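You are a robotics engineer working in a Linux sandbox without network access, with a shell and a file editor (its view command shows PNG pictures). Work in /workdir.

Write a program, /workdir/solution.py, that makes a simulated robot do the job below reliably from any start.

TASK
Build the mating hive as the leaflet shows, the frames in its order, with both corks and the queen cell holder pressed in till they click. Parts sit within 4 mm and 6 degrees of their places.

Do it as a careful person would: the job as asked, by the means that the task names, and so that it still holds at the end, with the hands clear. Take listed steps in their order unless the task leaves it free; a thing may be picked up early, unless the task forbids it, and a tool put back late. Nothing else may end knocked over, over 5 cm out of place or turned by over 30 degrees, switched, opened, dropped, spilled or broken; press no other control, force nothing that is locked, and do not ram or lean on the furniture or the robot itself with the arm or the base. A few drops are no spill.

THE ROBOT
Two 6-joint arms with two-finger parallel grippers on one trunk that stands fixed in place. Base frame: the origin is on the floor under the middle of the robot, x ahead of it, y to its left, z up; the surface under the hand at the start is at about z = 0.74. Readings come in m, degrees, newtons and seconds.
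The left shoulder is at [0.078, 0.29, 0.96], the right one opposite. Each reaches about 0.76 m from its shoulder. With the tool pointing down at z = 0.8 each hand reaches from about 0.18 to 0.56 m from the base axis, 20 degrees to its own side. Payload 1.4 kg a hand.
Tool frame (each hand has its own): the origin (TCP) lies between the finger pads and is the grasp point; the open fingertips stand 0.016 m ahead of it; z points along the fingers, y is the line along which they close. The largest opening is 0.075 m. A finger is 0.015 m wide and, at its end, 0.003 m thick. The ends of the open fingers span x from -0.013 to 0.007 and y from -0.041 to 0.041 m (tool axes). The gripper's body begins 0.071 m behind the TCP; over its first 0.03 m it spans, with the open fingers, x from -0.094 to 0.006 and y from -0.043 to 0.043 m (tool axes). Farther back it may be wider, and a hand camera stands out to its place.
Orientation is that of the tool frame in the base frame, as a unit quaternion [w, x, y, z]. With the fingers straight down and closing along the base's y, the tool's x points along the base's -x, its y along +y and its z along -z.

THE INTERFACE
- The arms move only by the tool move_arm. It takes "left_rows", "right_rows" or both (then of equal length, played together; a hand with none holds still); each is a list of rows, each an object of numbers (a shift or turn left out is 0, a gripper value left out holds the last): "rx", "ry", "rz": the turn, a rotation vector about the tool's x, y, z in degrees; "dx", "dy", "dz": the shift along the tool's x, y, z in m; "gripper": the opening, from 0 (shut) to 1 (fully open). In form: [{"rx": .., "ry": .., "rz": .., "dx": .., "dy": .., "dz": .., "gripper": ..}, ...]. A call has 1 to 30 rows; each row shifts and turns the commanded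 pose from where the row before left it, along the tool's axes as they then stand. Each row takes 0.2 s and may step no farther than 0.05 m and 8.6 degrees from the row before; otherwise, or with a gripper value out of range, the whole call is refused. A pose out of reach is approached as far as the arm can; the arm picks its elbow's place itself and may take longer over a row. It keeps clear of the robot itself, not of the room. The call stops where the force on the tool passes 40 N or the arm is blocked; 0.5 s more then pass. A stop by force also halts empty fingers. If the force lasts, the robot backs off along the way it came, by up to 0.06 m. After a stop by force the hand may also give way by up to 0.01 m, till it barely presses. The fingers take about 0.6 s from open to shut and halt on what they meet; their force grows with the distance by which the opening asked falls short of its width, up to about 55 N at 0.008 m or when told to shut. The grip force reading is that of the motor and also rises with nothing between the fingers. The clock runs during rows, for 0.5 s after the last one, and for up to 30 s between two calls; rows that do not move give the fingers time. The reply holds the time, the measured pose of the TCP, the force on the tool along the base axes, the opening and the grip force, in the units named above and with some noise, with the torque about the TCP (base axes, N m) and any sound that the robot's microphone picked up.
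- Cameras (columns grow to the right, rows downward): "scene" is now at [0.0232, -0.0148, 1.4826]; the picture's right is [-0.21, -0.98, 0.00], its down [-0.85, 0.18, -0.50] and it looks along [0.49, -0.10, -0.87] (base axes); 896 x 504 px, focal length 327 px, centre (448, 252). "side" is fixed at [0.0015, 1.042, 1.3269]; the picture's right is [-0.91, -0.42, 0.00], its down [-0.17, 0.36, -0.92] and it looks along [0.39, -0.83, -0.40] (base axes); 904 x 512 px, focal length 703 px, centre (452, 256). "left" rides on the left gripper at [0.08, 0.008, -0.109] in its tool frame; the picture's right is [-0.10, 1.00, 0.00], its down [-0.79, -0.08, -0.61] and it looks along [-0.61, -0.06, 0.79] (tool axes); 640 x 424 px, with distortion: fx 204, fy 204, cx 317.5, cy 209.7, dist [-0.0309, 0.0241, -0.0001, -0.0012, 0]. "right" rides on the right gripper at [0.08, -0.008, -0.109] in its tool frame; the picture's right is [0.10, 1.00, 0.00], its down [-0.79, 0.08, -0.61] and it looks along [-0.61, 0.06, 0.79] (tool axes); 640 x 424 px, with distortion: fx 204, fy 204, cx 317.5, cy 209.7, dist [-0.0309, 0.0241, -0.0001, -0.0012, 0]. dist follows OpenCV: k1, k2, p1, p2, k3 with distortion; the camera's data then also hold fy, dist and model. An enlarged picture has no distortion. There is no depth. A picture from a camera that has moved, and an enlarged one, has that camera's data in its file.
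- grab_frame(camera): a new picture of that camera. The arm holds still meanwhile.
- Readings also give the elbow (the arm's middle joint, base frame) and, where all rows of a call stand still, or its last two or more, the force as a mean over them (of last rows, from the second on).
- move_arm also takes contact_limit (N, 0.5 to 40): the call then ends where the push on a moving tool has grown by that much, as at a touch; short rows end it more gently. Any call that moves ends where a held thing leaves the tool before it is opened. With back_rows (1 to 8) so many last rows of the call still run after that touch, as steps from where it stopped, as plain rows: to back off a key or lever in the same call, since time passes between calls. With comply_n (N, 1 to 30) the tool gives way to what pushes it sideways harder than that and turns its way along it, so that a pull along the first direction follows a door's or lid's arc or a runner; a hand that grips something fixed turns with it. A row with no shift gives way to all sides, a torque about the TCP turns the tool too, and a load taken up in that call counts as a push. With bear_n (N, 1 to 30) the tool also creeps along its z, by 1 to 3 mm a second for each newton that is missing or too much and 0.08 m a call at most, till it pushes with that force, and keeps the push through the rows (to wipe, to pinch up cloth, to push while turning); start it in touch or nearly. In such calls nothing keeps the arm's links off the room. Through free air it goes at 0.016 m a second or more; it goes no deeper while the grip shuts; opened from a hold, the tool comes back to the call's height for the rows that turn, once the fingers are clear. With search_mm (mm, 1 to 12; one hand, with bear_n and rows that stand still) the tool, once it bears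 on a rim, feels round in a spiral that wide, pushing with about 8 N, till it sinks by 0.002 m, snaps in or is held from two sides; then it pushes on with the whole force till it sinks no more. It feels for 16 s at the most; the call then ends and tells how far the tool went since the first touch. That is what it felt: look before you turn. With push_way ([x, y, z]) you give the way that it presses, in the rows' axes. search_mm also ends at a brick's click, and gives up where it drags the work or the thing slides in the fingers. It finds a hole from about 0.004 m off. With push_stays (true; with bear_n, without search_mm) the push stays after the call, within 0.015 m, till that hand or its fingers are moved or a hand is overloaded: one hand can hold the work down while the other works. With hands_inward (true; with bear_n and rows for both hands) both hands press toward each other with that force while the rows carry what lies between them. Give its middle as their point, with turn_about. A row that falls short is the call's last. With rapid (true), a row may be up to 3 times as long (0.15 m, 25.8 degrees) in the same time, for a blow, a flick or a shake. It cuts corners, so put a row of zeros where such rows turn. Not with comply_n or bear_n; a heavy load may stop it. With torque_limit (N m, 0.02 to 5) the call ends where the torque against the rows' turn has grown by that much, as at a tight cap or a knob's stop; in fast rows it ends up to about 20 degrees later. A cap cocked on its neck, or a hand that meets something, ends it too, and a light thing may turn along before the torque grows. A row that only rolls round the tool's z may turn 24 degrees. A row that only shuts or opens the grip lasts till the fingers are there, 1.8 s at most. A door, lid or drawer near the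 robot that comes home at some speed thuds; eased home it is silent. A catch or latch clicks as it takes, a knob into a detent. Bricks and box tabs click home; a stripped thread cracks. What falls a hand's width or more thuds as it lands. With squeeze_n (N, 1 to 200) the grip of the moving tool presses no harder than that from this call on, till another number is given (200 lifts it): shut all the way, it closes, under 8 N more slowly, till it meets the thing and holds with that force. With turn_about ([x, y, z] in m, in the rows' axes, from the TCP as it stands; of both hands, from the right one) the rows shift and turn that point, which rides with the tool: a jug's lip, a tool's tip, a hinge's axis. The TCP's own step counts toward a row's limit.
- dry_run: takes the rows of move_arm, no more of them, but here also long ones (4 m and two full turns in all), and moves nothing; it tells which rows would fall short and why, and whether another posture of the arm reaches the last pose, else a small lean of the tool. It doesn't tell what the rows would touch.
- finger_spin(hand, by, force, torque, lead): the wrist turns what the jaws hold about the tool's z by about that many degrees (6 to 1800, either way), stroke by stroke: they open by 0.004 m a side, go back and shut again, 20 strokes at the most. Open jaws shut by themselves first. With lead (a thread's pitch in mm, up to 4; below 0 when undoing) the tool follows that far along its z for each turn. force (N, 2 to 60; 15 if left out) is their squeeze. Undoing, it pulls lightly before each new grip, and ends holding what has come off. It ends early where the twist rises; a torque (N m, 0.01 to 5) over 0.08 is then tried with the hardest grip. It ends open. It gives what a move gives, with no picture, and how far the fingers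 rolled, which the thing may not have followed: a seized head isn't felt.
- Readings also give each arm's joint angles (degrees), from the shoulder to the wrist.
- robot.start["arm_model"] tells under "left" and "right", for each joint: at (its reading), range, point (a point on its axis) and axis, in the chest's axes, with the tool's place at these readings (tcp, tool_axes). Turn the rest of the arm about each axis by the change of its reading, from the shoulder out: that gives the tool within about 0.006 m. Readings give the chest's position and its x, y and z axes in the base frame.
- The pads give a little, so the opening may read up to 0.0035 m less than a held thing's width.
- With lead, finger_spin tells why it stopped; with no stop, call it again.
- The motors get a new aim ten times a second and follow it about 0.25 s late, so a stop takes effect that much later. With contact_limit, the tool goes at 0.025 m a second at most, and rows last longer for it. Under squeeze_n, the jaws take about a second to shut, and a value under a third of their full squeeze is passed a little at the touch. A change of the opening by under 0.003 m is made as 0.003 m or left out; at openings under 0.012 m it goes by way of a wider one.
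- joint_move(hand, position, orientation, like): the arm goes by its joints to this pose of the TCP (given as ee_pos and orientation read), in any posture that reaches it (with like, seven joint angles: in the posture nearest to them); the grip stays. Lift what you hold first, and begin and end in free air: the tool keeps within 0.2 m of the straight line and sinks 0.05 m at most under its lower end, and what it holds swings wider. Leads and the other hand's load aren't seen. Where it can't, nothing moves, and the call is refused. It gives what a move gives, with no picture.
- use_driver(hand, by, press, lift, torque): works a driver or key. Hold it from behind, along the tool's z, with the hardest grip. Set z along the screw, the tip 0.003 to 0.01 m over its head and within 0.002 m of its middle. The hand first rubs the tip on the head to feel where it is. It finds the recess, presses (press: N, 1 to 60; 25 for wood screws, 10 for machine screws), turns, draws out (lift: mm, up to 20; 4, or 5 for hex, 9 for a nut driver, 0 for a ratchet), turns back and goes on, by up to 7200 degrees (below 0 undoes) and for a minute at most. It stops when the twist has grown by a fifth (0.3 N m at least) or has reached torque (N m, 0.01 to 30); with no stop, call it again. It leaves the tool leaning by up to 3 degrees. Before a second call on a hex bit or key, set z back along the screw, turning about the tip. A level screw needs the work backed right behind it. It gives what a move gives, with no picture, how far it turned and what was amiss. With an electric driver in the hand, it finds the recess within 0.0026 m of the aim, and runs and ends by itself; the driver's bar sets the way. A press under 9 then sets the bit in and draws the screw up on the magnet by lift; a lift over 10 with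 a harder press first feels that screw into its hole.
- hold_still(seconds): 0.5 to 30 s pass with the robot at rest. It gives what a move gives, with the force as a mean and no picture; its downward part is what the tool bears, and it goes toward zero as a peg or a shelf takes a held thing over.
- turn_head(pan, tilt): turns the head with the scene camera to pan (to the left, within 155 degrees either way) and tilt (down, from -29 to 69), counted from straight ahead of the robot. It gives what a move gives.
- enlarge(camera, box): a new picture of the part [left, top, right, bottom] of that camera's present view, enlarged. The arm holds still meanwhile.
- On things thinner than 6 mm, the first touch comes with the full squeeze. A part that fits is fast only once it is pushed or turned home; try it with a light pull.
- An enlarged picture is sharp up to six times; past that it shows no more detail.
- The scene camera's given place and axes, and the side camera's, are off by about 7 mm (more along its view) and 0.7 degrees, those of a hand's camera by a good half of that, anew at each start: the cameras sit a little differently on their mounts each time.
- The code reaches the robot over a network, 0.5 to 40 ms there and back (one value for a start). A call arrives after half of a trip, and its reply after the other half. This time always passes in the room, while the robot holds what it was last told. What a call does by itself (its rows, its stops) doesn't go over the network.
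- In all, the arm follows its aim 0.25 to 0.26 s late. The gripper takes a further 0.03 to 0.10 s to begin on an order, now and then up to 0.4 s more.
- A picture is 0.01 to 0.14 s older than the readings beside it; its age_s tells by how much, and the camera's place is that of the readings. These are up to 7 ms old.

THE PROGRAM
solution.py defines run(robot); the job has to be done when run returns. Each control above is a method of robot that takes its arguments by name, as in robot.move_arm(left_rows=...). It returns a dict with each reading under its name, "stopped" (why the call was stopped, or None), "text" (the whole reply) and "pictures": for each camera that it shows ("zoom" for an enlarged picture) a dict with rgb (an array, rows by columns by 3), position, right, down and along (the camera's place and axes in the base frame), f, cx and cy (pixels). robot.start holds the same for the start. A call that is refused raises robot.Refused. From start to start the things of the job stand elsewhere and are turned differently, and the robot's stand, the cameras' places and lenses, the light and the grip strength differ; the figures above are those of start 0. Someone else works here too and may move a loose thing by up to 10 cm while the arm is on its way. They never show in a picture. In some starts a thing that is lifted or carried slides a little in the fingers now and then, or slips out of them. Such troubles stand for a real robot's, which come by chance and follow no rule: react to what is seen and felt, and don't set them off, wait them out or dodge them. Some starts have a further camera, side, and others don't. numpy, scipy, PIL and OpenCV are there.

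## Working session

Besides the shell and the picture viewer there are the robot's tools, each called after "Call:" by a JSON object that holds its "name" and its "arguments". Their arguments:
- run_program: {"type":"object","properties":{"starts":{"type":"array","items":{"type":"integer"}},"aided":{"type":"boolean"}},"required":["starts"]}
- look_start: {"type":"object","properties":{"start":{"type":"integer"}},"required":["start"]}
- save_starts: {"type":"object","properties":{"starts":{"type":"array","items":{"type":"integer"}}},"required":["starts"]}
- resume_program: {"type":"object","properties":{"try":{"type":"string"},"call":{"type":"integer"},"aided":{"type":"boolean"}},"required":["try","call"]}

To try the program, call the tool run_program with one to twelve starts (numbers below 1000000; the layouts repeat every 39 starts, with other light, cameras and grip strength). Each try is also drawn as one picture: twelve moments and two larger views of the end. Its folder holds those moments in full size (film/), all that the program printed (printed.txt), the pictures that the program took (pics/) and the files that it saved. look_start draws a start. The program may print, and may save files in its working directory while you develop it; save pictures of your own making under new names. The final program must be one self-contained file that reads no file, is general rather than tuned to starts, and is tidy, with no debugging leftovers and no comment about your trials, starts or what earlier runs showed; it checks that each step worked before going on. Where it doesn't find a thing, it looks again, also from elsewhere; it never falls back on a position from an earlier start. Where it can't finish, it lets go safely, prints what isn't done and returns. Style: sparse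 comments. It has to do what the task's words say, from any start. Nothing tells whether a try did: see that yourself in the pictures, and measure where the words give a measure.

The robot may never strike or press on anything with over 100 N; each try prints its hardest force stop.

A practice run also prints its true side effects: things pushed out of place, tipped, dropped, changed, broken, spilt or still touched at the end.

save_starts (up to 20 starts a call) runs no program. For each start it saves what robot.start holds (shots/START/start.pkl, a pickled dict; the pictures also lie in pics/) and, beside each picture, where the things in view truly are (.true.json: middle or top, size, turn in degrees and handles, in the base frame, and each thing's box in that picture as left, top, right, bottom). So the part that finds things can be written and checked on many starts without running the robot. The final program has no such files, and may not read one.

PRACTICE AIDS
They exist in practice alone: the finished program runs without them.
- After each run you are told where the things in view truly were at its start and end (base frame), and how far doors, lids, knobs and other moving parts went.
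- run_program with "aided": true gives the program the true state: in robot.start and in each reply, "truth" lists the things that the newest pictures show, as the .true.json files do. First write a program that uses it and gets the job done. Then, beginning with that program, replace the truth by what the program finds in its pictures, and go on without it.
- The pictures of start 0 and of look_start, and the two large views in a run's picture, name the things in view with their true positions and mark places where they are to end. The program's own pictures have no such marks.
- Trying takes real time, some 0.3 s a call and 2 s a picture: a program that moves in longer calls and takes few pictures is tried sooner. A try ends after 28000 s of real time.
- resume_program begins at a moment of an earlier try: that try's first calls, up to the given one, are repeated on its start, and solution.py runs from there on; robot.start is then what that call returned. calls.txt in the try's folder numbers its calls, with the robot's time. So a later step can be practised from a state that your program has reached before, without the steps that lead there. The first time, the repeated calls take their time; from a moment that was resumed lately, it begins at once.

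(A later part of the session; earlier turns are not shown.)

```bash
cd /workdir && cat src/f_world.py src/g_hand.py
```

```text
# ---------------------------------------------------------------- the job and the things on the table

FRAME_ORDER = ['feeder', 'honey frame', 'dark frame', 'dark frame', 'dark frame', 'honey frame', 'wax frame', 'dummy']
BAR_PAINT = {'feeder': 'green', 'honey frame': 'yellow', 'dark frame': 'red', 'wax frame': 'white', 'dummy': 'blue'}
ENTRANCE, VENT, CROWN = at(125, 0, 24) @ turn(Z, 90), at(-125, 0, 24) @ turn(Z, -90), at(0, 0, 116)

# The leaflet's steps: each part and its place in the hive, whose x points to the landing board.
STEPS = ([('side wall', at(0, 57, 24)), ('side wall', at(0, -57, 24)), ('vent wall', VENT), ('entrance wall', ENTRANCE),
          ('vent slide', VENT @ at(0, -7.2, 0)), ('entrance slide', ENTRANCE @ at(0, -7.2, 0))]
         + [(name, at(28 * k - 98, 0, 36) @ turn(Z, 90)) for k, name in enumerate(FRAME_ORDER)]
         + [('crown board', CROWN), ('cork', CROWN @ at(-84, 0, 0.2)), ('cork', CROWN @ at(84, 0, 0.2)),
            ('holder', CROWN @ at(0, 0, 6)), ('roof', at(0, 0, 118))])

# How far above its place a part is clear of what guides it (mm), and the turns that leave it the same.
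DEPTH = {'side wall': 104, 'vent wall': 104, 'entrance wall': 104, 'vent slide': 36, 'entrance slide': 36, 'crown board': 12,
         'cork': 6, 'holder': 23, 'roof': 25, **dict.fromkeys(BAR_PAINT, 80), 'feeder': 92}
GATE = {'holder': 6, 'roof': 10, **dict.fromkeys(BAR_PAINT, 12)}
BOARDS = ('side wall', 'vent wall', 'entrance wall', *BAR_PAINT)
PRESSED, ROUND = ('cork', 'holder'), ('cork', 'holder', 'crown board')
PARENT = {'vent slide': 'vent wall', 'entrance slide': 'entrance wall', 'cork': 'crown board', 'holder': 'crown board'}
TURNS = {'side wall': 2, 'crown board': 2, 'roof': 2, 'cork': 12, 'holder': 12, **dict.fromkeys(BAR_PAINT, 2)}


def alike(name, T):
    n = TURNS.get(name, 1)
    return [T @ turn(Z, 360 * k / n) for k in range(n)]


def landings(name, T):
    """The poses in which a part may be let go at its place. The roof may be set on one eave first, where the arm is too short."""
    tilts = [at(0, 68 * s, 10) @ turn(X, -s * a) @ at(0, -68 * s, -10) for a in (3, 6, 9) for s in BOTH if name == 'roof']
    return [S @ tilt for S in alike(name, T) for tilt in [np.eye(4)] + tilts]


def way_in(name):
    return [Z * (DEPTH[name] + 8) * s * MM for s in ((0.5, 1) if DEPTH[name] > 30 else (1,))]


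def way_out(thing):
    lift = 84 if thing.base and thing.base.name == 'rack' else 30
    return way_in(thing.name) if thing.base and thing.base.name == 'hive' else [Z * lift * MM]


def astray(part, T):
    """How far a part is from a place (mm). A frame's height is seen poorly, and it sits either well or far too high."""
    return np.abs(part.off(T) * (1, 1, 0.6 if part.name in BAR_PAINT else 1)).max()


def slack(thing):
    """The ways in which a thing may be off from where it is thought to be."""
    if thing.base is not None:
        play = {'stand': ((2.5, 0.6, 0.1), (1.2, 0.1, 0.4)), 'rack': ((1.5, 2, 0.2), (1.5, 0.1, 1))}
        return leeway(*play.get(thing.base.name, ((0.6, 0.6, 0.2 if thing.home else 2), (0.4, 0.4, 0.3))), thing.T)
    if thing.name not in DEPTH:
        return leeway((2.5, 2.5, 0.2), (0.03, 0.03, 0.7))
    level = thing.T[2, 2] > 0.999 and thing.sure
    return leeway((3, 3, 0.3), (0.2, 0.2, 1.5)) if level else leeway((3, 3, 1.5), (4, 4, 4))


RACK_SLOTS = [at(0, 36 * k - 126, 12) for k in range(8)]
STAND_SLOTS = [('side wall', at(0, 50, 8)), ('side wall', at(0, 98, 8)), ('entrance wall', at(62, 0, 8)), ('vent wall', at(-62, 0, 8))]
ANY_FRAME = frame_shape('any', [block(102, 15, (68, 80), 'any'), block(88, 14, (0, 68), 'comb')])
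TOP_BAR = {name: frame_shape(paint, [block(102, 20 if name == 'feeder' else 15, (68, 80), paint)]) for name, paint in BAR_PAINT.items()}
WALL = Shape([block((0, 1000), (-300, 0), (1690, 1700), 'black')])
PLATFORM = Shape([block((-150, 164), 910, (800, 857), 'grey')])

FLAT = [Y, -Y]
SLIDE_RESTS = [(0, 1, .4), (0, 1, -.1), -Y, X, -X, (.8, .6, .2), (-.8, .6, .2)]
RESTS = {'entrance slide': SLIDE_RESTS, 'vent slide': SLIDE_RESTS, 'holder': [(1, 0, .2)], 'cork': [Z, X]}


def rests(name, fallen=False):
    """The ways in which a thing may lie on the table."""
    ups = RESTS.get(name, [Z])
    if fallen and name in BOARDS:
        ups = [Z] + FLAT
    if fallen and name == 'holder':
        ups = ups + [-Z]
    return [[Thing(name, SHAPES[name], lying(SHAPES[name], up))] for up in ups]


def filled(name, content):
    return [[Thing(name, SHAPES[name], np.eye(4))] + [Thing(n, SHAPES.get(n, ANY_FRAME), T) for n, T in content]]


def upright(T, z=None):
    return pose((T[0, 3], T[1, 3], T[2, 3] if z is None else z), turn(Z, yaw_of(T)))


def grounded(view, T):
    """The pose moved along the line of sight till it stands on the table."""
    eye = view.T[:3, 3]
    return pose(eye + (T[:3, 3] - eye) * (TABLE_Z - eye[2]) / (T[2, 3] - eye[2]), upright(T))


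class World:
    """What is known of the things on the table."""

    def __init__(self):
        self.things, self.site, self.due, self.platform = [], None, STEPS[0], Thing('platform', PLATFORM, np.eye(4))
        self.level, self.table = np.eye(4), np.zeros((0, 2))

    def __getitem__(self, name):
        return next((t for t in self.things if t.name == name), None)

    def known(self, but=()):
        return [t for t in self.things if t.T is not None and t not in but]

    def place(self, local):
        """Where a place in the hive will be once the hive stands at its site."""
        return (self['hive'].T if self.site is None else self.site) @ local

    def room(self, but=(), step=None):
        """The room as it is, or as it will be when the step with that part's name begins."""
        things = self.known(but)
        if step is not None:
            done = list(itertools.takewhile(lambda s: s[0] != step, STEPS))
            done.append(('hive', np.eye(4)))
            things = [t for t in things if t.name not in dict(done)] + [Thing(n, SHAPES[n], self.place(T)) for n, T in done]
        edge = min([-0.7] + [t.corners[:, 1].min() for t in self.known()]) - 0.02
        return Room(things + [Thing('wall', WALL, pose(Y * edge))], self.platform.T)

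    def top(self):
        """The sides of the part of the table that has been seen, bare or with things on it."""
        self.table = np.vstack([self.table] + [t.corners[:, :2] for t in self.known() if t.centre[2] < 0.82 and t.sure])
        hull = ConvexHull(self.table)
        self.table = self.table[hull.vertices]
        return hull.equations

    def family(self, thing):
        base = thing.base or thing
        return [base] + [t for t in self.known() if t.base is base]

    def add(self, things):
        for t in things[1:]:
            t.base = things[0]
        things[0].stood = things[0].T
        self.things += things

    def survey(self, view):
        """Finds the big things in a picture of the whole table and levels the camera by them."""
        colours = Colours(view, [self.platform])
        facing = lambda x: np.sin(x[:, 2]) < -0.85
        for groups, allowed, least in ((rests('roof'), anywhere, 0.6), (rests('crown board'), anywhere, 0.6), (rests('hive'), anywhere, 0.6),
                                       (filled('stand', STAND_SLOTS), anywhere, 0.65), (rests('leaflet'), facing, 0.3),
                                       (filled('rack', [('', T) for T in RACK_SLOTS]), anywhere, 0.5)):
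            if self[groups[0][0].name] is None:
                merit, things = find(colours, groups, self.known() + [self.platform], allowed, good=least + 0.4)
                if merit > least:
                    self.add(self.read_rack(colours, things[0]) if things[0].name == 'rack' else things)
            colours.cover(self.known())
        bases = [t for t in self.known() if t.base is None]
        for base in bases:
            self.move(base, grounded(view, base.T))
        for wide, slack in ((True, 3), (False, 3), (False, 2)):
            unknowns = [Unknown([view], view.T[:3, 3], leeway((0, 0, 7), (0.5, 0.5, 0)))]
            unknowns += [Unknown(self.family(b), b.centre, leeway((slack, slack, 0), (0, 0, 0.5))) for b in bases]
            fit([view], [t for t in self.known() if t.name != 'leaflet'], [self.platform], unknowns, 120, wide)
        for base in bases:
            base.stood = base.T
        self.level = inv(view.told) @ view.T
        fit([view], [self.platform], self.known(), [Unknown([self.platform], PLATFORM.high * (1, 0, 1), leeway((6.5, 0, 0), (0, 0, 0.7)))])
        if abs(self.platform.T[0, 3]) > 0.014:
            self.platform.T = np.eye(4)
        grid = np.stack(np.meshgrid(np.arange(0.16, 0.8, 0.005), np.arange(-0.76, 0.5, 0.005), [TABLE_Z]), -1)[:, :, 0]
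        wood = ndimage.median_filter((colours.like(0) * colours.open).ravel()[colours.index(grid)], 5) > 0.25
        ours = np.all(grid[..., :2] @ self.top()[:, :2].T + self.top()[:, 2] < 0, -1)
        table = ndimage.binary_propagation(ours, mask=ours | ndimage.binary_opening(wood | ours, np.ones((7, 7))))
        self.table = np.vstack([self.table, grid[ndimage.binary_erosion(table, np.ones((3, 3)), 4), :2]])

    def review(self, view):
        """Checks the known things against a new picture of the whole table, and finds again what has moved."""
        def fits(kin, ways):
            before = [t.T for t in kin]
            shares = fit([view], kin, self.known(kin) + [self.platform], [Unknown(kin, kin[0].centre, ways)], 200, tries=2)
            good = merit_of(shares) > 0.55 or sum(n for _, n in shares.values()) < 20 and kin[0].sure
            if not good or gap(before[0], kin[0].T)[0] < 3 * MM:
                for t, T in zip(kin, before):
                    t.T = T
            return good

        things = [t for t in self.known() if t.name != 'leaflet']
        fit([view], things, [self.platform], [Unknown([view], view.T[:3, 3], leeway(2, 0.15))], 120)
        for base in [t for t in things if t.base is None]:
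            kin = self.family(base)
            if not fits(kin, leeway((4, 4, 0), (0, 0, 2))):
                if base.name in DEPTH:
                    self.things.remove(base)
                else:
                    self.trace(view, base, [self.platform])
        for part in [t for t in self.known() if t.base is not None and not t.sure]:
            part.sure = fits([part], leeway((2, 1, 1), (1, 1, 1), part.T))
            if not part.sure:
                self.things.remove(part)
        part = Thing(self.due[0], SHAPES[self.due[0]], self['hive'].T @ self.due[1])
        part.sure = False
        if part.name in self.missing() and fits([part], leeway((1, 1, 2), 1, part.T)):
            part.base, part.sure = self['hive'], True
            self.things.append(part)
        self.search(view, fallen=True)

    def trace(self, view, base, hiders):
        """Looks for a thing, with all that it holds, near where it was."""
        kin = self.family(base)
        origin, hiders = inv(upright(base.T, TABLE_Z)), self.known(kin) + hiders
        merit, found = find(Colours(view, hiders), [[Thing(t.name, t.shape, origin @ t.T) for t in kin]], hiders, around(base.centre, 0.15))
        if merit > 0.6:
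            self.move(base, grounded(view, found[0].T))
            base.stood = base.T if gap(base.T, base.stood)[0] > 0.052 else base.stood
        return merit > 0.6

    def move(self, base, T):
        M = T @ np.linalg.inv(base.T)
        for t in self.family(base):
            t.T = M @ t.T

    @staticmethod
    def read_rack(colours, rack):
        """Tells the frames in the rack by the paint of their top bars, and which slots are empty."""
        like = np.zeros((len(RACK_SLOTS), len(FRAME_ORDER)))
        for k, slot in enumerate(RACK_SLOTS):
            bar = colours.index(carry(rack.T @ slot, [(x * MM, 0, 0.08) for x in range(-48, 49, 2)]))
            like[k] = [np.percentile(colours.like(PAINTS.index(BAR_PAINT[name])).ravel()[bar], 70) for name in FRAME_ORDER]
        things = [rack]
        for k, n in zip(*linear_sum_assignment(-np.log(like + 0.003))):
            frame = Thing(FRAME_ORDER[n], SHAPES[FRAME_ORDER[n]], rack.T @ RACK_SLOTS[k])
            bar = Thing('bar', TOP_BAR[frame.name], frame.T)
            if merit_of(fit([colours.view], [bar], [rack], [Unknown([bar], bar.centre, leeway((1.5, 1.5, 0), (0, 0, 1)))], 200)) > 0.25:
                things.append(frame)
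        return things

    def missing(self):
        names = [name for name, _ in STEPS] + ['tray']
        for t in self.known():
            if t.name in names:
                names.remove(t.name)
        return names

    def search(self, view, hiders=(), fallen=False, least=0.5):
        """Looks in a picture for the loose parts that aren't known yet, and takes the plainest first."""
        hiders = [self.platform] + list(hiders)
        colours = Colours(view, self.known() + hiders)
        found = {}
        while self.missing():
            for name in self.missing():
                if name not in found:
                    lean = 10 if 'slide' in name else 0.5 if name == 'tray' else 4 if name in PRESSED or fallen else 0.5
                    found[name] = find(colours, rests(name, fallen), self.known() + hiders, anywhere, lean)
            merit, things = found.pop(max(self.missing(), key=lambda n: found[n][0]))
            if merit < least:
                break
            thing = things[0]
            thing.sure, thing.T = merit > 0.72, Room(self.known()).settled(thing, view.T[:3, 3])
            self.add(things)
            colours.cover(things)
            found = {n: f for n, f in found.items() if f[1] is None
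                     or np.linalg.norm(f[1][0].centre - thing.centre) > thing.shape.radius + f[1][0].shape.radius}

    def nooks(self, eye):
        """Spots on the table where a part may lie, those that can't be seen from eye first."""
        spots = np.array(list(itertools.product(np.arange(0.15, 0.76, 0.016), np.arange(-0.8, 0.5, 0.016), [TABLE_Z + 0.008])))
        top, room = self.top(), self.room()
        spots = spots[np.all(spots[:, :2] @ top[:, :2].T + top[:, 2] < 0.06, 1) & room.over(spots[:, None], 1)]
        return spots, np.where(room.shows(eye, spots + 0.006 * unit(eye - spots.mean(0)) * (-1, -1, 0)), 0.02, 1)


# ---------------------------------------------------------------- the gripper and the room that it moves in

def blade(rings, s):
    """A finger, from rings of (z, x of its back, thickness)."""
    return Shape([Solid([(x, s * (y + 0.25), z) for z, back, thick in pair for x in (back, 6) for y in (0, thick)], 'black')
                  for pair in zip(rings, rings[1:])])


FINGER_FACE = {s: blade(((15.6, -5.7, 2.45), (0, -19.6, 5.3), (-11.5, -26.1, 7.4), (-30, -38.7, 15.2), (-50, -60, 23.5)), s) for s in BOTH}
FINGER = {s: blade(((16, -6, 2.6), (-11.5, -33, 7.6), (-28, -51, 15), (-48, -93, 24), (-71, -95, 28)), s) for s in BOTH}
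PALM = Shape([block((-95, 7), 90, (-101, -68), 'black'), peg(-44, 0, ((60, -166), (60, -101)), 'black')])
LENS = Shape([block((-15, 60), 24, (-136, -118), 'black'), block((60, 96), 44, (-142, -104), 'black')])


def gripper(T, width, fingers=FINGER):
    return [Thing('finger', fingers[s], T @ pose(Y * s * width / 2)) for s in BOTH] + [Thing('palm', PALM, T)]


def dots(shape, least, growth):
    """Points on a shape's surface, the farther from the origin the sparser, and their spacing."""
    rng = np.random.default_rng(0)
    pts = [shape.corners, shape.pts]
    for s in shape.hard:
        inner = np.sum(s.corners[rng.integers(len(s.corners), size=(3000, 3))] * rng.dirichlet(np.ones(3), 3000)[..., None], 1)
        pts.append(inner[s.depth(inner) > -1e-4])
    pts = np.vstack(pts)
    pace = least * MM + growth * np.linalg.norm(pts, axis=1)
    free, keep = np.ones(len(pts), bool), []
    while free.any():
        keep.append(free.argmax())
        free &= np.linalg.norm(pts - pts[keep[-1]], axis=1) > pace[keep[-1]]
    return pts[keep], pace[keep]


class Hull:
    """Points on the gripper, which follow its opening."""

    def __init__(self, least, growth):
        finger, rest = dots(FINGER[1], least, growth), dots(Shape(PALM.hard + LENS.hard), least, growth)
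        self.pts = np.vstack([finger[0], finger[0] * (1, -1, 1), rest[0]])
        self.size = np.concatenate([finger[1], finger[1], rest[1]])
        self.side = np.repeat([0.5, -0.5, 0], [len(finger[0]), len(finger[0]), len(rest[0])])

    def at(self, T, width):
        T = np.asarray(T)
        local = self.pts + (np.broadcast_to(width, len(T))[:, None] * self.side)[..., None] * Y
        return local @ T[:, :3, :3].transpose(0, 2, 1) + T[:, None, :3, 3]


FINE, COARSE = Hull(4, 0.14), Hull(7, 0.26)


def placed(Ts, pts):
    return pts @ Ts[:, :3, :3].transpose(0, 2, 1) + Ts[:, None, :3, 3]


def eyes_of(Ts):
    return placed(Ts, np.array([[0.08, 0, -0.109]]))[:, 0]


def limbs(p):
    """Middles of balls of 5 cm radius round the arm's links, from the foot to the wrist."""
    steps = [(1, 2, s) for s in np.linspace(0, 1, 6)] + [(2, 3, s) for s in np.linspace(0.2, 1, 5)] + [(3, 4, 0.9)]
    return np.stack([p[:, 0] - 0.05 * Z] + [p[:, a] * (1 - s) + p[:, b] * s for a, b, s in steps], 1)


def balls(chain, q, width, load=np.zeros((0, 3))):
    """The whole arm and its load as balls: middles (n by k by 3) and radii."""
    T, points = chain.forward(q)
    return np.hstack([limbs(points), COARSE.at(T, width), placed(T, load)]), np.r_[np.full(13, 0.05), 0.45 * COARSE.size, np.full(len(load), 0.004)]


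def apart(a, ra, b, rb):
    """The least gap between two sets of balls, for each of n cases."""
    a, b = a.astype(np.float32), b.astype(np.float32)
    square = np.sum(a * a, -1)[..., None] + np.sum(b * b, -1)[..., None, :] - 2 * a @ np.swapaxes(b, -1, -2)
    return (np.sqrt(np.maximum(square, 0)) - np.add.outer(ra, rb).astype(np.float32)).min((-1, -2))


MAST = np.array([(-0.01, 0, z) for z in np.arange(0.85, 1.5, 0.05)]), np.full(13, 0.05)


class Room:
    """The robot's platform, and the height of what stands on the table, also grown by some margins, in a grid of millimetres."""

    LOW, CELLS = np.array([0.1, -0.95]), np.array([850, 1550])
    MARGINS = (1, 4, 10, 22, 46)
    GRADES = ((0, 1), (1, 2), (2, 2), (3, 3))

    def __init__(self, things, platform=at(-500)):
        self.platform = platform
        height = np.full(self.CELLS, 0, np.uint16)
        for thing in things:
            for solid in thing.shape.hard:
                corners = carry(thing.T, solid.corners)
                (a, b), (c, d) = self.cell(corners.min(0)), self.cell(corners.max(0)) + 1
                n = solid.planes[:, :3] @ thing.T[:3, :3].T
                x, y = (np.arange(a, c) * MM + self.LOW[0])[:, None], np.arange(b, d) * MM + self.LOW[1]
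                top, bottom = np.full((c - a, d - b), corners[:, 2].max()), np.full((c - a, d - b), -1.0)
                for (nx, ny, nz), e in zip(n, solid.planes[:, 3] - n @ thing.T[:3, 3]):
                    z = -(nx * x + ny * y + e) / (nz if abs(nz) > 1e-6 else 1e-6)
                    top, bottom = (np.minimum(top, z), bottom) if nz > -1e-6 else (top, np.maximum(bottom, z))
                height[a:c, b:d] = np.maximum(height[a:c, b:d], np.where(top >= bottom, (top - TABLE_Z).clip(0) * 1e4, 0))
        self.height = height
        self.maps = np.array([cv2.dilate(height, np.ones((2 * round(0.85 * r) + 1,) * 2)) + 10 * r for r in self.MARGINS])

    def cell(self, p):
        return ((p[..., :2] - self.LOW) / MM + 0.5).astype(np.int32).clip(0, self.CELLS - 1)

    def ahead(self, pts):
        """How far points are in front of the platform."""
        front = self.platform[:3, 0]
        return pts @ front - (self.platform[:3, 3] @ front + PLATFORM.high[0])

    def over(self, pts, margin):
        """Whether all points of each set are clear, by the margin with that index."""
        c, z = self.cell(pts), pts[..., 2]
        beside = np.maximum(self.ahead(pts), np.maximum(z - PLATFORM.high[2], PLATFORM.low[2] - z)) > np.take(self.MARGINS, margin) * MM
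        return np.all(beside & ((z - TABLE_Z) * 1e4 > self.maps[margin, c[..., 0], c[..., 1]]), -1)

    def bare(self, pts):
        c = self.cell(pts)
        return np.all((self.maps[2, c[..., 0], c[..., 1]] == 10 * self.MARGINS[2]) & (self.ahead(pts) > 0.03), -1)

    def shows(self, eyes, spots):
        """Whether the lines of sight from eyes to spots are free."""
        way = eyes - spots
        way = way * np.minimum(1, 0.16 / way[..., 2:].clip(MM))
        return self.over((spots + 3 * MM * Z)[..., None, :] + way[..., None, :] * np.linspace(0.07, 1, 24)[:, None], 0)

    def settled(self, thing, eye):
        """The thing's lowest pose along the line of sight that is free of the table and of low things."""
        shifts = np.outer(np.arange(-15, 16) * MM, unit(eye - thing.centre))
        pts = carry(thing.T, thing.shape.pts) + shifts[:, None]
        ground = np.min([self.height[tuple(self.cell(pts + d).T)].T for d in 2 * MM * np.array([X, -X, Y, -Y])], 0) * 1e-4
        free = np.all(pts[..., 2] > TABLE_Z - 0.4 * MM + np.where(ground < 0.035, ground, 0), 1)
        return shifted(thing.T, shifts[free.argmax()]) if free.any() else thing.T

    def clear(self, chain, q, width, grade, load=None):
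        """Whether the arm, and points that it carries, are clear of the things and the robot at joint angles q."""
        width, grade = np.broadcast_to(width, len(q)), np.broadcast_to(grade, len(q))
        if len(q) > 500:
            return np.concatenate([self.clear(chain, *[a[k:k + 500] for a in (q, width, grade)], load) for k in range(0, len(q), 500)])
        T, points = chain.forward(q)
        arm, grades = limbs(points), np.array(self.GRADES)[grade]
        good = self.over(FINE.at(T, width), grades[:, (FINE.pts[:, 2] < -0.008).astype(int)]) & self.over(arm[:, 5:], 4)
        if load is not None:
            good &= self.over(placed(T, load), grades[:, :1])

        # The robot keeps clear of its platform by its own readings, wherever the hand truly is.
        i = np.flatnonzero(good & (T[:, 0, 3] < 0.36) & (T[:, 2, 3] < 0.96))
        read = FINE.at(arm_chain(chain.hand, q[i])[0], width[i])
        good[i] = ~np.all((read > PLATFORM.low - 7 * MM) & (read < PLATFORM.high + 7 * MM), -1).any(1)
        i = np.flatnonzero(good)
        hull = COARSE.at(T[i], width[i])
        if load is not None:
            hull = np.hstack([hull, placed(T[i], load)])
        size = np.full(hull.shape[1], 0.012)
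        good[i] = ((apart(hull, size, arm[i, :8], np.full(8, 0.05)) > 0) & (apart(hull, size, *MAST) > 0.01)
                   & (apart(arm[i, 4:], np.full(9, 0.05), *MAST) > 0))
        return good
```

```bash
cd /workdir && ls runs/017_start28 runs/017_start28/film | head -60; ls runs/017_start28/pics | wc -l
```

```text
runs/017_start28:
calls.txt
ck_-1.pkl
film
film.png
l0018.pkl
l0020.pkl
l0022.pkl
l0029.pkl
l0031.pkl
l0033.pkl
l0036.pkl
l0039.pkl
l0044.pkl
l0049.pkl
l0055.pkl
l0147.pkl
l0164.pkl
l0218.pkl
l0221.pkl
l0224.pkl
l0230.pkl
l0235.pkl
l0240.pkl
l0243.pkl
l0247.pkl
log.txt
pics
printed.txt
r0100.jpg
r0122.jpg
r0144.jpg
r0161.jpg
r0191.jpg
r0215.jpg
s0013.jpg
s0036.jpg
s0039.jpg
s0044.jpg
s0049.jpg
s0055.jpg
s0076.jpg
s0100.jpg
s0122.jpg
s0144.jpg
s0147.jpg
s0161.jpg
s0164.jpg
s0191.jpg
s0215.jpg
s0218.jpg
s0221.jpg
s0224.jpg
s0230.jpg
s0235.jpg
s0240.jpg
s0243.jpg
s0247.jpg
s0268.jpg
solution.py
206
```

```bash
cd /workdir && cat src/h_plan.py
```

```text
# ---------------------------------------------------------------- grips and plans

def round_spots(z, width):
    return [((0, 0, z), (np.cos(a), np.sin(a), 0), width, 8, 0) for a in np.arange(6) * np.pi / 6]


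def frame_spots(body):
    return ([((x, 0, z), Y, body, 4.5, abs(x) / 60 + (z - 74) / 6) for x in range(-42, 43, 14) for z in (74, 77.5)]
            + [((56 * s, 0, 74), axis, width, 4.5, 2.5) for s in BOTH for axis, width in ((Y, 10), (Z, 12))])


def end_spots(*across):
    return ([((x, 0, 82), Y, 10, 7, abs(x) / 40) for x in (-32, -16, 0, 16, 32)]
            + [((37 * s, 0, z), Y, 10, 7, 1) for s in BOTH for z in (12, 50)] + [((0, -11.5, z), X, 48, 5, 2) for z in (18, 30)]
            + [((x * s, 0, z), X, width, 7, 2) for s in BOTH for x, z, width in across])


SLIDE_SPOTS = ([((0, -11, 54), X, 13.8, 6, 0), ((0, -11, 54), Z, 16, 6, 0.3), ((0, 0, 31), Z, 62, 5, 1.5)]
               + [((0, 0, z), X, 36, 7, 0.8) for z in (12, 26, 40, 54)]
               + [((x, 0, z), Y, 3, 7, 0.3) for x, z in ((0, 9), (9, 12), (-9, 12), (10, 30), (-10, 30))])

# Where a part can be pinched: the point, the line of closing, the width, the room left beside each finger and a cost.
SPOTS = {
    'side wall': ([((28 * k, 0, 83), Y, 10, 7, abs(k) * 0.5) for k in range(-3, 4)]
                  + [((28 * k, 0, z), X, 16.4, 3.3, 1.5 + abs(k) * 0.4 + (z - 85) / 3) for k in range(-3, 4) for z in (85, 86.5, 88)]
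                  + [((103 * s, 0, 50), Y, 10, 7, 2) for s in BOTH] + [((x, 0, 11), Y, 10, 7, 1) for x in (-50, 0, 50)]),
    'entrance wall': end_spots((30.25, 4, 34.5)), 'vent wall': end_spots((29.25, 27, 36.5)),
    'entrance slide': SLIDE_SPOTS, 'vent slide': SLIDE_SPOTS, 'feeder': frame_spots(20),
    **dict.fromkeys(('honey frame', 'dark frame', 'wax frame', 'dummy'), frame_spots(15)),
    'crown board': [((42 * s, 0, 22), (np.cos(a), np.sin(a), 0), 18, 8, 2 * np.sin(a) ** 2) for s in BOTH for a in np.arange(6) * np.pi / 6],
    'cork': round_spots(14, 24) + [((0, 0, 10.4), Z, 20.8, 8, 1)], 'holder': round_spots(8.5, 21.6),
    'roof': [((x, 0, 62), Y, 20, 9, abs(x) / 30) for x in range(-60, 61, 20)],
}
# Where a thing can be pinched only to drag it.
HANDLES = {'roof': [((x * s, 0, 62), Y, 20, 9, 0) for x in (100, 135) for s in BOTH],
           'hive': [((123 * s, 55 * t, z), X, 26, 9, z / 30) for s in BOTH for t in BOTH for z in (65, 90, 114)],
           'rack': [((57 * s, 36 * k, 75), X, 10, 7, 0) for s in BOTH for k in (-3.9, -3, -1, 1, 3, 3.9)],
           'stand': [((70 * s, y, 22), Y, 23.6, 7, 0) for s in BOTH for y in (50, 98)],
           'tray': [((x, 0, 22), Y, width, 7, 0) for x, width in ((-92.5, 44), (40.5, 18), (94.5, 18))]}
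WEIGHT = {'side wall': 1.0, 'entrance wall': 0.5, 'vent wall': 0.5, 'crown board': 0.9, 'roof': 2.0, **dict.fromkeys(BAR_PAINT, 0.4)}
SMALL = ('entrance slide', 'vent slide', 'cork', 'holder')
STAND_OFF = 35


class Holds:
    """Ways to hold a part: tool poses in its frame, widths, openings that clear it, costs, and the poses before the fingers shut."""

    def __init__(self, G, width, opening, cost, A=None):
        self.G, self.width, self.opening, self.cost = np.asarray(G), np.asarray(width), np.asarray(opening), np.asarray(cost, float)
        self.A = self.G if A is None else np.asarray(A)

    def __len__(self):
        return len(self.cost)

    def __getitem__(self, i):
        return Holds(self.G[i], self.width[i], self.opening[i], self.cost[i], self.A[i])

    def askew(self):
        return Holds(self.A, self.width, self.opening, self.cost)

    def plus(self, cost):
        """Those that stay possible with an added cost, the cheapest first."""
        total = self.cost + cost
        return Holds(self.G, self.width, self.opening, total, self.A)[np.argsort(total)[:np.isfinite(total).sum()]]


def squared(name, G, hold):
    """The tool's pose G in a part's frame, once the fingers have centred the part and turned it square to them."""
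    y = unit(G[:3, 1] * (1, 1, 0)) if name in ROUND and abs(hold.G[2, 1]) < 0.5 else hold.G[:3, 1]
    return tool_pose(G[:3, 3] + y * ((hold.G[:3, 3] - G[:3, 3]) @ y), G[:3, 2] - y * (G[:3, 2] @ y), y)


def pinch(point, axis):
    return tool_pose(np.array(point) * MM, -Z if axis[2] == 0 else Y, np.array(axis))


@functools.cache
def grips(name, dragging=False):
    shape, rows = SHAPES[name], []
    for point, axis, width, room, cost in SPOTS.get(name, []) + HANDLES.get(name, []) * dragging:
        first = pinch(point, axis)
        manners = [(4, room, 0), (8.5, room, 0.4), (12, room, 0.7)] + [(13.5, 3.5, 2)] * (name in SMALL)
        for flip, angle, (depth, room, fine) in itertools.product((0, 180), range(0, 360, 15), manners):
            rows.append((first @ turn(Y, angle) @ turn(Z, flip) @ at(0, 0, -depth), width * MM, (width + 2 * room) * MM, cost + fine))
    holds = Holds(*zip(*rows))
    pts = np.hstack([FINE.at(holds.G, holds.width + 3 * MM), FINE.at(holds.G, holds.opening), FINE.at(holds.G @ at(0, 0, -15), holds.opening)])
    near = np.all((pts > shape.low - MM) & (pts < shape.high + MM), -1)
    hit = np.zeros(near.shape, bool)
    hit[near] = np.min([s.depth(pts[near]) for s in shape.hard], 0) < 0.9 * MM
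    return holds[~hit.any(1)]


@functools.cache
def rough_grips(name, count=16000):
    """The grips, and others that are askew to the part, so that it turns as the fingers shut."""
    rng, pts, true = np.random.default_rng(0), SHAPES[name].pts, grips(name)
    rows = list(zip(true.G, true.width, true.opening, true.cost, true.G))
    if name not in SMALL:
        for (G, width, opening, cost, _), lean in itertools.product(list(rows), (-7, -3.5, 3.5, 7)):
            rows.append((G, width, opening + 2 * MM, cost + abs(lean) / 3, G @ at(0, 0, 4) @ turn(X, lean) @ at(0, 0, -4)))
    for k in rng.integers(len(SPOTS[name]), size=count * (name in SMALL)):
        point, axis, width, _, cost = SPOTS[name][k]
        angle, twist, lean, depth = rng.uniform((0, -45, -25, 4), (360, 45, 25, 13))
        G = pinch(point, axis) @ turn(Y, angle) @ turn(Z, twist + 180 * rng.integers(2)) @ turn(X, lean) @ at(0, 0, -depth)
        x, y, z = carry(inv(G), pts).T / MM
        within = (z < 18) & (x < 8) & (x > z - 25)
        y, skew = y[within], np.hypot(twist, lean)
        if len(y) and np.ptp(y) < min(width + 3 + 0.6 * skew, 63) and not (name == 'holder' and pts[within, 2].min() < -9 * MM):
            G = G @ at(0, (y.min() + y.max()) / 2)
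            rows.append((G, width * MM, min(np.ptp(y) + 13, 75) * MM, cost + 1 + (skew / 22) ** 2 + depth / 10, G))
    return Holds(*zip(*rows))


@functools.cache
def pushes(name):
    """Poses of the shut fingers with their tips on the top of a part."""
    return Holds(*zip(*[(pose(Z * SHAPES[name].high[2], turn(Z, yaw) @ turn(Y, 180 + lean)) @ at(0, 0, -16), 0, 0, abs(lean) / 5)
                        for yaw in range(0, 360, 15) for lean in (-30, -20, -10, 0, 10, 20, 30)]))


@functools.cache
def outline(name):
    return dots(SHAPES[name], 12, 0)[0]


@functools.cache
def stations():
    """Poses in mid air at which a part may pass from hand to hand."""
    rng = np.random.default_rng(0)
    n = 3000
    S = np.tile(np.eye(4), (n, 1, 1))
    lean = Rotation.from_rotvec(rng.standard_normal((n, 3)) * rng.choice([0.15, 0.5, 2], (n, 1)))
    S[:, :3, :3] = (lean * Rotation.from_rotvec(np.outer(rng.uniform(0, 2 * np.pi, n), Z))).as_matrix()
    S[:, :3, 3] = rng.uniform((0.28, -0.12, 0.92), (0.48, 0.12, 1.08), (n, 3))
    return S


class Plan:
    """The next thing to do with a part: the hold to take on it, and then where to bring it."""

    def __init__(self, cost=np.inf, chain=None, hold=None, kind=None, S=None, taker=None, take=None, end=None):
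        self.cost, self.chain, self.hold, self.kind, self.S, self.taker, self.take = cost, chain, hold, kind, S, taker, take
        self.end, self.then = end, None


def cheapest(plans):
    return min(plans, key=lambda p: p.cost, default=Plan())


def some_of(holds, count):
    """A mixed choice of the better holds."""
    return holds[np.argsort(holds.cost + RNG.uniform(0, 2, len(holds)))[:count]]


class Planner:
    """Finds a way to bring a part to one of its places, directly, from hand to hand or by way of the table."""

    def __init__(self, chains, room, name, places, way_in, top):
        self.chains, self.room, self.name, self.places, self.way_in, self.top = chains, room, name, np.array(places), way_in, top

    def strain(self, chain, holds, S, way):
        """The joints along a way and at the stand-off, and the cost of reach and weight, for pairs of holds and poses."""
        T = S @ holds.G
        Ts = np.stack([T, T @ at(0, 0, -STAND_OFF / 2), T @ at(0, 0, -STAND_OFF)] + [pose(d) @ T for d in way], 1)
        q, room = chain.solve(Ts)
        q, room = q.reshape(len(T), -1, 6), room.reshape(len(T), -1).min(1)
        lever = (S[:, :3, :3] @ (SHAPES[self.name].centre - holds.G[:, :3, 3])[..., None])[..., 0]
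        twist = np.abs(np.sum(np.cross(lever, Z) * T[:, :3, 1], 1)) * WEIGHT.get(self.name, 0)
        cost = 0.25 * (16 - room).clip(0) ** 2 / 12 + twist / 0.03 + 1.2 * (1 + T[:, 2, 2])
        for G in chain.mishaps[self.name]:
            cost += 0.3 + 1.5 * np.exp(-np.sum(((holds.G - G)[:, :3] / (0.6, 0.6, 0.6, 0.025)) ** 2, (1, 2)))
        return q, np.where((room > 3) & (np.abs(q - q[:, :1]).max((1, 2)) < 60), cost, np.inf)

    def rate(self, chain, holds, poses, way):
        """The cost of each hold (rows) on the part at each pose (columns)."""
        i, j = np.indices((len(holds), len(poses))).reshape(2, -1)
        if not len(i):
            return np.zeros((len(holds), len(poses)))
        q, cost = self.strain(chain, holds[i], poses[j], way)
        for grade, fine in ((0, np.inf), (1, 1.0)):
            left = np.flatnonzero(np.isfinite(cost))
            for k in range(q.shape[1]):
                good = self.room.clear(chain, q[left, k], (holds.opening if k < 3 else holds.width)[i[left]], grade)
                cost[left[~good]] += fine
                left = left[good]
        left = np.flatnonzero(np.isfinite(cost))
        T = poses[j[left]] @ holds.G[i[left]]
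        eyes = eyes_of(T @ at(0, 0, -STAND_OFF))
        cost[left] += 2.0 * ~self.room.shows(eyes, T[:, :3, 3]) + 8.0 * (eyes[:, 2] < T[:, 2, 3] + 0.01)
        return cost.reshape(len(holds), -1)

    def placing(self, chain, holds):
        return self.rate(chain, holds, self.places, self.way_in) + 24 * np.linalg.norm(self.places[:, 2, :2], axis=1)

    def direct(self, chain, holds):
        if not len(holds):
            return Plan()
        cost = holds.cost[:, None] + self.placing(chain, holds)
        i, j = np.unravel_index(cost.argmin(), cost.shape)
        return Plan(cost[i, j], chain, holds[i], 'place', self.places[j])

    def hand_over(self, giver, gives, taker, takes, enough=5):
        marks = np.array([(0, 0, 5), (-44, 0, -100), (-44, 0, -140), (75, 0, -120), (-45, 0, -50)]) * MM, np.array([7, 48, 34, 24, 26]) * MM
        gives, takes = some_of(gives, 500), some_of(takes, 800)
        i, j = np.nonzero(apart(placed(gives.G, marks[0])[:, None], marks[1], placed(takes.G, marks[0])[None], marks[1]) > 0)
        plans = []
        for k in np.argsort(gives.cost[i] + takes.cost[j])[:1500]:
            give, take = gives[i[k]], takes[j[k]]
            for hull, share in ((COARSE, 0.15), (FINE, 0.3)):
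                a, b = [hull.at([h.G, h.G @ at(0, 0, -22)], h.opening).reshape(-1, 3) for h in (give, take)]
                spare = apart(a, np.tile(share * hull.size, 2), b, np.tile(share * hull.size, 2)) / MM
                if spare < 2:
                    break
            else:
                plans.append(self.meet(giver, give, taker, take))
                plans[-1].cost += max(0, 10 - spare) / 4
                if sum(np.isfinite(p.cost) for p in plans) >= enough or len(plans) > 10 * enough:
                    break
        return cheapest(plans)

    def meet(self, giver, give, taker, take):
        S = stations() @ pose(-SHAPES[self.name].centre)
        qs, cost = [], 4 + give.cost + take.cost + (1 - S[:, 2, 2]) * WEIGHT.get(self.name, 0)
        for chain, hold in ((giver, give), (taker, take)):
            q, c = self.strain(chain, hold[None], S, ())
            qs.append(q)
            cost = cost + 0.5 * c
        k = np.argsort(cost)[:30]
        k = k[np.isfinite(cost[k])]
        for chain, hold, q in zip((giver, taker), (give, take), qs):
            k = k[self.room.clear(chain, q[k, 0], hold.opening, 3, carry(inv(hold.G), outline(self.name)))]
            k = k[self.room.clear(chain, q[k, 2], hold.opening, 3)]
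        if len(k):
            (a, ra), (b, rb) = balls(giver, qs[0][k, 0], give.opening), balls(taker, qs[1][k, 0], take.opening)
            k = k[np.minimum(apart(a[:, :13], ra[:13], b, rb), apart(a, ra, b[:, :13], rb[:13])) > 0.03]
        return Plan(cost[k[0]], giver, give, 'hand over', S[k[0]], taker, take) if len(k) else Plan()

    def by_table(self, starts, ends, rest, later=None):
        """A spot to set the part down at, from which it is easily taken with one of the end holds, also in a later room."""
        taker, up = later or self, [0.03 * Z]
        S = np.array([pose((*RNG.uniform((0.245, -0.55), (0.55, 0.45)), TABLE_Z), turn(Z, RNG.uniform(0, 360))) @ rest for _ in range(5000)])
        for some in (outline(self.name)[::10], outline(self.name)):
            pts = placed(S, some)
            S = S[self.room.bare(pts) & taker.room.bare(pts) & np.all(pts[..., :2] @ self.top[:, :2].T + self.top[:, 2] < 0, (1, 2))]
        S = S[np.argsort(np.abs(S[:, 1, 3] + 0.05) + RNG.uniform(0, 0.5, len(S)))[:400]]
        starts, ends = [{c: some_of(h, n) for c, h in some.items()} for some, n in ((starts, 30), (ends, 250 if later else 40))]
        before = {c: h.cost[:, None] + self.rate(c, h, S, up) for c, h in starts.items()}
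        usable = np.flatnonzero(np.any([np.isfinite(cost).any(0) for cost in before.values()], 0))[:120]
        ease = np.zeros((2, len(S)))
        ease[:, usable] = [np.exp(-h.cost[:, None] - taker.rate(c, h, S[usable], up)).sum(0) for c, h in ends.items()]
        after = -np.log(ease + 0.01).sum(0) if later else 1 - np.log(ease.sum(0) + 1e-99)
        after[ease.sum(0) == 0] = np.inf
        plans = []
        for chain, cost in before.items():
            if cost.size:
                i, j = np.unravel_index((cost + after).argmin(), cost.shape)
                plans.append(Plan(5 + 2 * ('wall' in self.name) + cost[i, j] + after[j], chain, starts[chain][i], 'set down', S[j]))
        return cheapest(plans)

    def aside(self, starts, T, later):
        """A plan to set the part down, as it lies at T, where it is easy to take."""
        rest = lying(SHAPES[self.name], T[2, :3])
        ends = later.ends() if self.name in PRESSED else dict.fromkeys(self.chains, grips(self.name))
        return self.by_table(starts, {c: h[h.G[:, :3, 2] @ rest[2, :3] < -0.4] for c, h in ends.items()}, rest, later)

    def ends(self):
        every = grips(self.name)
        return {c: every.plus(self.placing(c, every).min(1)) for c in self.chains}

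    def picks(self, T, way_out, every=None):
        every = every or grips(self.name)
        return {c: every.plus(self.rate(c, every.askew(), T[None], way_out)[:, 0]) for c in self.chains}

    def hardship(self, poses, holds=None):
        """How hard the part is to take at each pose, with any hold or with those listed by arm; beyond reach it keeps rising."""
        if holds is None:
            every = grips(self.name, True)
            every = every[every.G[:, :3, 2] @ poses[0, 2, :3] < -0.3]
            holds = dict.fromkeys(self.chains, every[np.random.default_rng(0).permutation(len(every))[:250]])
        holds = {c: h for c, h in holds.items() if len(h)}
        spare = np.max([[c.solve(S @ h.G)[1].max() for S in poses] for c, h in holds.items()], 0)
        far = 120 * (np.min([np.linalg.norm(poses[:, :3, 3] - arm_base(c.hand), axis=1) for c in holds], 0) - 0.55).clip(0)
        cost = 30 - spare.clip(max=15) / 4
        best = np.argsort(cost + far, kind='stable')[:120]
        for c, h in holds.items():
            cost[best] = np.minimum(cost[best], (h.cost[:, None] + self.rate(c, h, poses[best], [0.03 * Z])).min(0))
        return cost + far

    def plan(self, starts):
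        """The best plan that begins with one of these holds, listed by arm."""
        best = cheapest(self.direct(c, h[:150]) for c, h in starts.items())
        least = min((h.cost[0] for h in starts.values() if len(h)), default=np.inf)
        if best.cost <= least + 5:
            return best
        every, ends = grips(self.name), self.ends()
        other = dict(zip(self.chains, self.chains[::-1]))
        plans = [best]
        if 'slide' not in self.name:
            plans += [self.by_table(starts, ends, group[0].T) for group in rests(self.name)]
        if self.name not in PRESSED + ('roof',) and (self.name != 'crown board' or not np.isfinite(cheapest(plans).cost)):
            plans += [self.hand_over(c, h, other[c], ends[other[c]]) for c, h in starts.items()]
        if self.name != 'roof' and not np.isfinite(cheapest(plans).cost):
            for c, holds in starts.items():
                plans += self.there_and_back(c, holds, other[c], every, ends[c])
        best = cheapest(plans)
        last = best.then or best
        if last.kind == 'hand over':
            last.then = self.direct(last.taker, last.take[None])
        return best

    def there_and_back(self, chain, holds, helper, every, ends):
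        plans = []
        order = np.argsort(every.cost + RNG.uniform(0, 1.5, len(every)))
        for k in order[:60 if len(holds) and len(ends) else 0]:
            first = self.hand_over(chain, holds[:40], helper, every[[k]], 1)
            if np.isfinite(first.cost):
                first.then = self.hand_over(helper, every[[k]], chain, ends[:60], 1)
                first.cost += first.then.cost
                plans += [first] * int(np.isfinite(first.cost))
            if len(plans) > 3:
                break
        return plans


class Slider(Planner):
    """Finds a way to drag or push a thing over the table."""

    def __init__(self, chains, world, thing):
        super().__init__(chains, world.room([thing]), thing.name, [], [], world.top())
        self.thing, self.whole = thing, world.room()

    def moved(self, shifts, angles):
        S = np.tile(self.thing.T, (len(angles), 1, 1))
        R, centre = Rotation.from_rotvec(np.outer(angles, Z)).as_matrix(), self.thing.centre
        S[:, :3, :3], S[:, :3, 3] = R @ S[0, :3, :3], centre + shifts + R @ (S[0, :3, 3] - centre)
        return S

    def risk(self, S):
        """The cost of running the thing into others or near the table's edge."""
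        pts = placed(S, outline(self.name))
        height = self.room.height[tuple(self.room.cell(pts).T)].T
        crowded = np.mean((height > 0) - 0.8 * (height > 5000) + (self.room.ahead(pts) < 0.01), 1)
        over = np.max(S[:, :2, 3] @ self.top[:, :2].T + self.top[:, 2], 1) + 0.3 * self.thing.shape.radius
        return 60 * crowded + 200 * over.clip(0)

    def drag(self, chain, judge):
        holds = some_of(self.picks(self.thing.T, [], rough_grips(self.name, 80000) if self.name in SMALL else grips(self.name, True))[chain], 16)
        if not len(holds):
            return Plan()
        shifts = RNG.normal(0, 0.035, (900, 3)) * RNG.choice([1, 2], (900, 1)) * (1, 1, 0) - 0.03 * X
        angles = RNG.normal(0, 1, 900) * RNG.choice([0, 0.06, 0.35], 900)
        S, half = self.moved(shifts, angles), self.moved(shifts / 2, angles / 2)
        cost = holds.cost[:, None] + 0.2 * (self.rate(chain, holds, S, []) + self.rate(chain, holds, half, []))
        total = 0.2 * cost.min(0) + np.maximum(self.risk(S), self.risk(half)) + 10 * np.linalg.norm(shifts, axis=1) + np.abs(angles)
        k = np.flatnonzero(np.isfinite(total))
        total[k] += judge(S[k]) if len(k) else 0
        k = total.argmin()
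        hold = holds[cost[:, k].argmin()]
        return Plan(total[k], chain, hold, 'drag', S[k], end=S[k] @ hold.G)

    def push(self, chain, judge, high):
        """A push with the fingertips at some height (mm) over the table."""
        thing, n = self.thing, 1500
        solid = Room([thing]).height > 10 * high
        soft = cv2.GaussianBlur(solid.astype(np.float32), (0, 0), 2 if self.name in SMALL else 6)
        rim = np.argwhere(~solid & (soft > 0.4))
        rim = rim[np.linalg.norm(rim * MM + Room.LOW - arm_base(chain.hand)[:2], axis=1) < 0.76]
        if not len(rim):
            return Plan()
        rim = RNG.choice(rim, n)
        inward = np.dstack(np.gradient(soft))[tuple(rim.T)] @ (1, 1j)
        inward /= np.abs(inward)
        touch, way = (rim * MM + Room.LOW) @ (1, 1j), inward * np.exp(1j * RNG.uniform(-0.6, 0.6, n))

        # Plane vectors are complex numbers here. The thing slides and turns under a tip that doesn't slip.
        spread, wanted = 0.8 * thing.shape.radius, RNG.uniform(0.015, 0.13, n)
        shift, angle, travel = np.zeros(n, complex), np.zeros(n), np.zeros(n)
        for _ in range(65):
            lever = 1j * (touch - complex(*thing.centre[:2])) * np.exp(1j * angle) / spread
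            force = way - lever * (lever * way.conj()).real / (1 + np.abs(lever) ** 2)
            step = 2 * MM * (travel < wanted) * (np.abs(np.angle(force / inward / np.exp(1j * angle))) < 0.6)
            shift, angle, travel = shift + force * step, angle + (lever * force.conj()).real / spread * step, travel + step
        shift, touch, inward, way = [np.column_stack([c.real, c.imag, np.zeros(n)]) for c in (shift, touch, inward, way)]
        S = self.moved(shift, angle)
        cost = np.where(travel > 0.01, self.risk(S) + 10 * travel + judge(S), np.inf)
        for k in np.argsort(cost)[:np.isfinite(cost).sum()]:
            for spare in np.array((7,) if self.name in SMALL else (7, 12, 17, 24)) * MM:
                d = way[k] * (travel[k] + spare)
                T = self.poke(chain, touch[k] - spare * way[k] + Z * (TABLE_Z + (high + 1) * MM), d)
                if T is not None:
                    return Plan(cost[k], chain, Holds(inv(thing.T) @ T, 0, 0, 0), 'push', S[k], end=shifted(T, d))
        return Plan()

    def poke(self, chain, tip, d):
        """A pose of the shut fingers with their tip at a point, from which they can travel by d."""
        lean = np.cross(unit(tip - arm_base(chain.hand)), Z) * RNG.uniform(-0.3, 1.1, (250, 1)) + RNG.normal(0, 0.3, (250, 3))
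        T = np.tile(np.eye(4), (250, 1, 1))
        T[:, :3, :3] = (Rotation.from_rotvec(lean) * Rotation.from_rotvec(np.outer(RNG.uniform(0, 2 * np.pi, 250), Z))).as_matrix() * (-1, 1, -1)
        T[:, :3, 3], back = tip - 0.016 * T[:, :3, 2], -0.01 * unit(d)
        for shift, room, grade in ((0 * d, self.whole, 0), (d, self.room, 0), (d / 2, self.room, 0), (back, self.whole, 0), (back + 0.04 * Z, self.whole, 1)):
            q, spare = chain.solve(pose(shift) @ T)
            T = T[spare > 4][room.clear(chain, q[spare > 4], 0, grade)]
            if not len(T):
                return None
        return T[T[:, 2, 2].argmin()]

    def best(self, hardship, gain):
        """The best way that makes the thing less hard to deal with, by gain at least."""
        def judge(S):
            hard = hardship(S)
            return np.where(hard < hardship(self.thing.T[None])[0] - gain, hard, np.inf)

        plan = cheapest(self.drag(chain, judge) for chain in self.chains)
        levels = (5,) if self.name in SMALL else (10, 62) if self.name == 'roof' else (10,)
        return plan if np.isfinite(plan.cost) else cheapest(self.push(chain, judge, high) for chain in self.chains for high in levels)
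```

```bash
cd /workdir && ls runs/017_start28/pics | sed -n '1,206p' | tr '\n' ' ' | cut -c1-2500; cat mont.py
```

```text
000_left.json 000_left.png 000_right.json 000_right.png 000_scene.json 000_scene.png 000_side.json 000_side.png 011_zoom.json 011_zoom.png 012_zoom.json 012_zoom.png 013_zoom.json 013_zoom.png 014_zoom.json 014_zoom.png 015_zoom.json 015_zoom.png 016_zoom.json 016_zoom.png 022_zoom.json 022_zoom.png 023_zoom.json 023_zoom.png 025_zoom.json 025_zoom.png 028_zoom.json 028_zoom.png 037_zoom.json 037_zoom.png 038_zoom.json 038_zoom.png 040_zoom.json 040_zoom.png 043_zoom.json 043_zoom.png 047_zoom.json 047_zoom.png 051_zoom.json 051_zoom.png 058_zoom.json 058_zoom.png 065_zoom.json 065_zoom.png 074_zoom.json 074_zoom.png 082_zoom.json 082_zoom.png 084_zoom.json 084_zoom.png 086_zoom.json 086_zoom.png 091_zoom.json 091_zoom.png 099_zoom.json 099_zoom.png 104_zoom.json 104_zoom.png 106_zoom.json 106_zoom.png 108_zoom.json 108_zoom.png 110_zoom.json 110_zoom.png 112_zoom.json 112_zoom.png 121_zoom.json 121_zoom.png 122_zoom.json 122_zoom.png 123_zoom.json 123_zoom.png 124_zoom.json 124_zoom.png 125_zoom.json 125_zoom.png 126_zoom.json 126_zoom.png 131_zoom.json 131_zoom.png 133_zoom.json 133_zoom.png 135_zoom.json 135_zoom.png 137_zoom.json 137_zoom.png 145_zoom.json 145_zoom.png 146_zoom.json 146_zoom.png 147_zoom.json 147_zoom.png 148_zoom.json 148_zoom.png 149_zoom.json 149_zoom.png 150_zoom.json 150_zoom.png 155_zoom.json 155_zoom.png 157_zoom.json 157_zoom.png 159_zoom.json 159_zoom.png 161_zoom.json 161_zoom.png 169_zoom.json 169_zoom.png 170_zoom.json 170_zoom.png 171_zoom.json 171_zoom.png 172_zoom.json 172_zoom.png 173_zoom.json 173_zoom.png 174_zoom.json 174_zoom.png 178_zoom.json 178_zoom.png 182_zoom.json 182_zoom.png 188_zoom.json 188_zoom.png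 189_zoom.json 189_zoom.png 190_zoom.json 190_zoom.png 191_zoom.json 191_zoom.png 192_zoom.json 192_zoom.png 193_zoom.json 193_zoom.png 197_zoom.json 197_zoom.png 205_zoom.json 205_zoom.png 207_zoom.json 207_zoom.png 210_zoom.json 210_zoom.png 212_zoom.json 212_zoom.png 214_zoom.json 214_zoom.png 221_zoom.json 221_zoom.png 222_zoom.json 222_zoom.png 223_zoom.json 223_zoom.png 224_zoom.json 224_zoom.png 225_zoom.json 225_zoom.png 226_zoom.json 226_zoom.png 232_zoom.json 232_zoom.png 234_zoom.json 234_zoom.png 236_zoom.json 236_zoom.png 239_zoom.json 239_zoom.png 247_zoom.json 247_zoom.png 248_zoom.json 248_zoom.png 249_zoom.json 249_zoom.png 250_zoom.json 250_zoom.png 251_zoom.json 251_zoom.png 252_zoom.json 252_zoom.png 256_zoom.json 256_zoom.png 259_zoom.json 259_zoom.png 263_zoom.json 263_zoom.png 270_zoom.jso
import sys
from PIL import Image
def mont(paths,cols=2,out='v/m.png',scale=1.0):
    ims=[Image.open(p).convert('RGB') if isinstance(p,str) else (Image.fromarray(p) if not hasattr(p,'size') or isinstance(p.size,int) else p) for p in paths]
    if scale!=1: ims=[im.resize((int(im.width*scale),int(im.height*scale)),Image.LANCZOS) for im in ims]
    W=max(i.width for i in ims);H=max(i.height for i in ims)
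    rows=(len(ims)+cols-1)//cols
    m=Image.new('RGB',(W*cols,H*rows))
    for i,im in enumerate(ims): m.paste(im,((i%cols)*W,(i//cols)*H))
    m.save(out)
if __name__=='__main__':
    mont(sys.argv[4:],int(sys.argv[2]),sys.argv[1],float(sys.argv[3]))
```

View /workdir/runs/017_start28/s0013.jpg

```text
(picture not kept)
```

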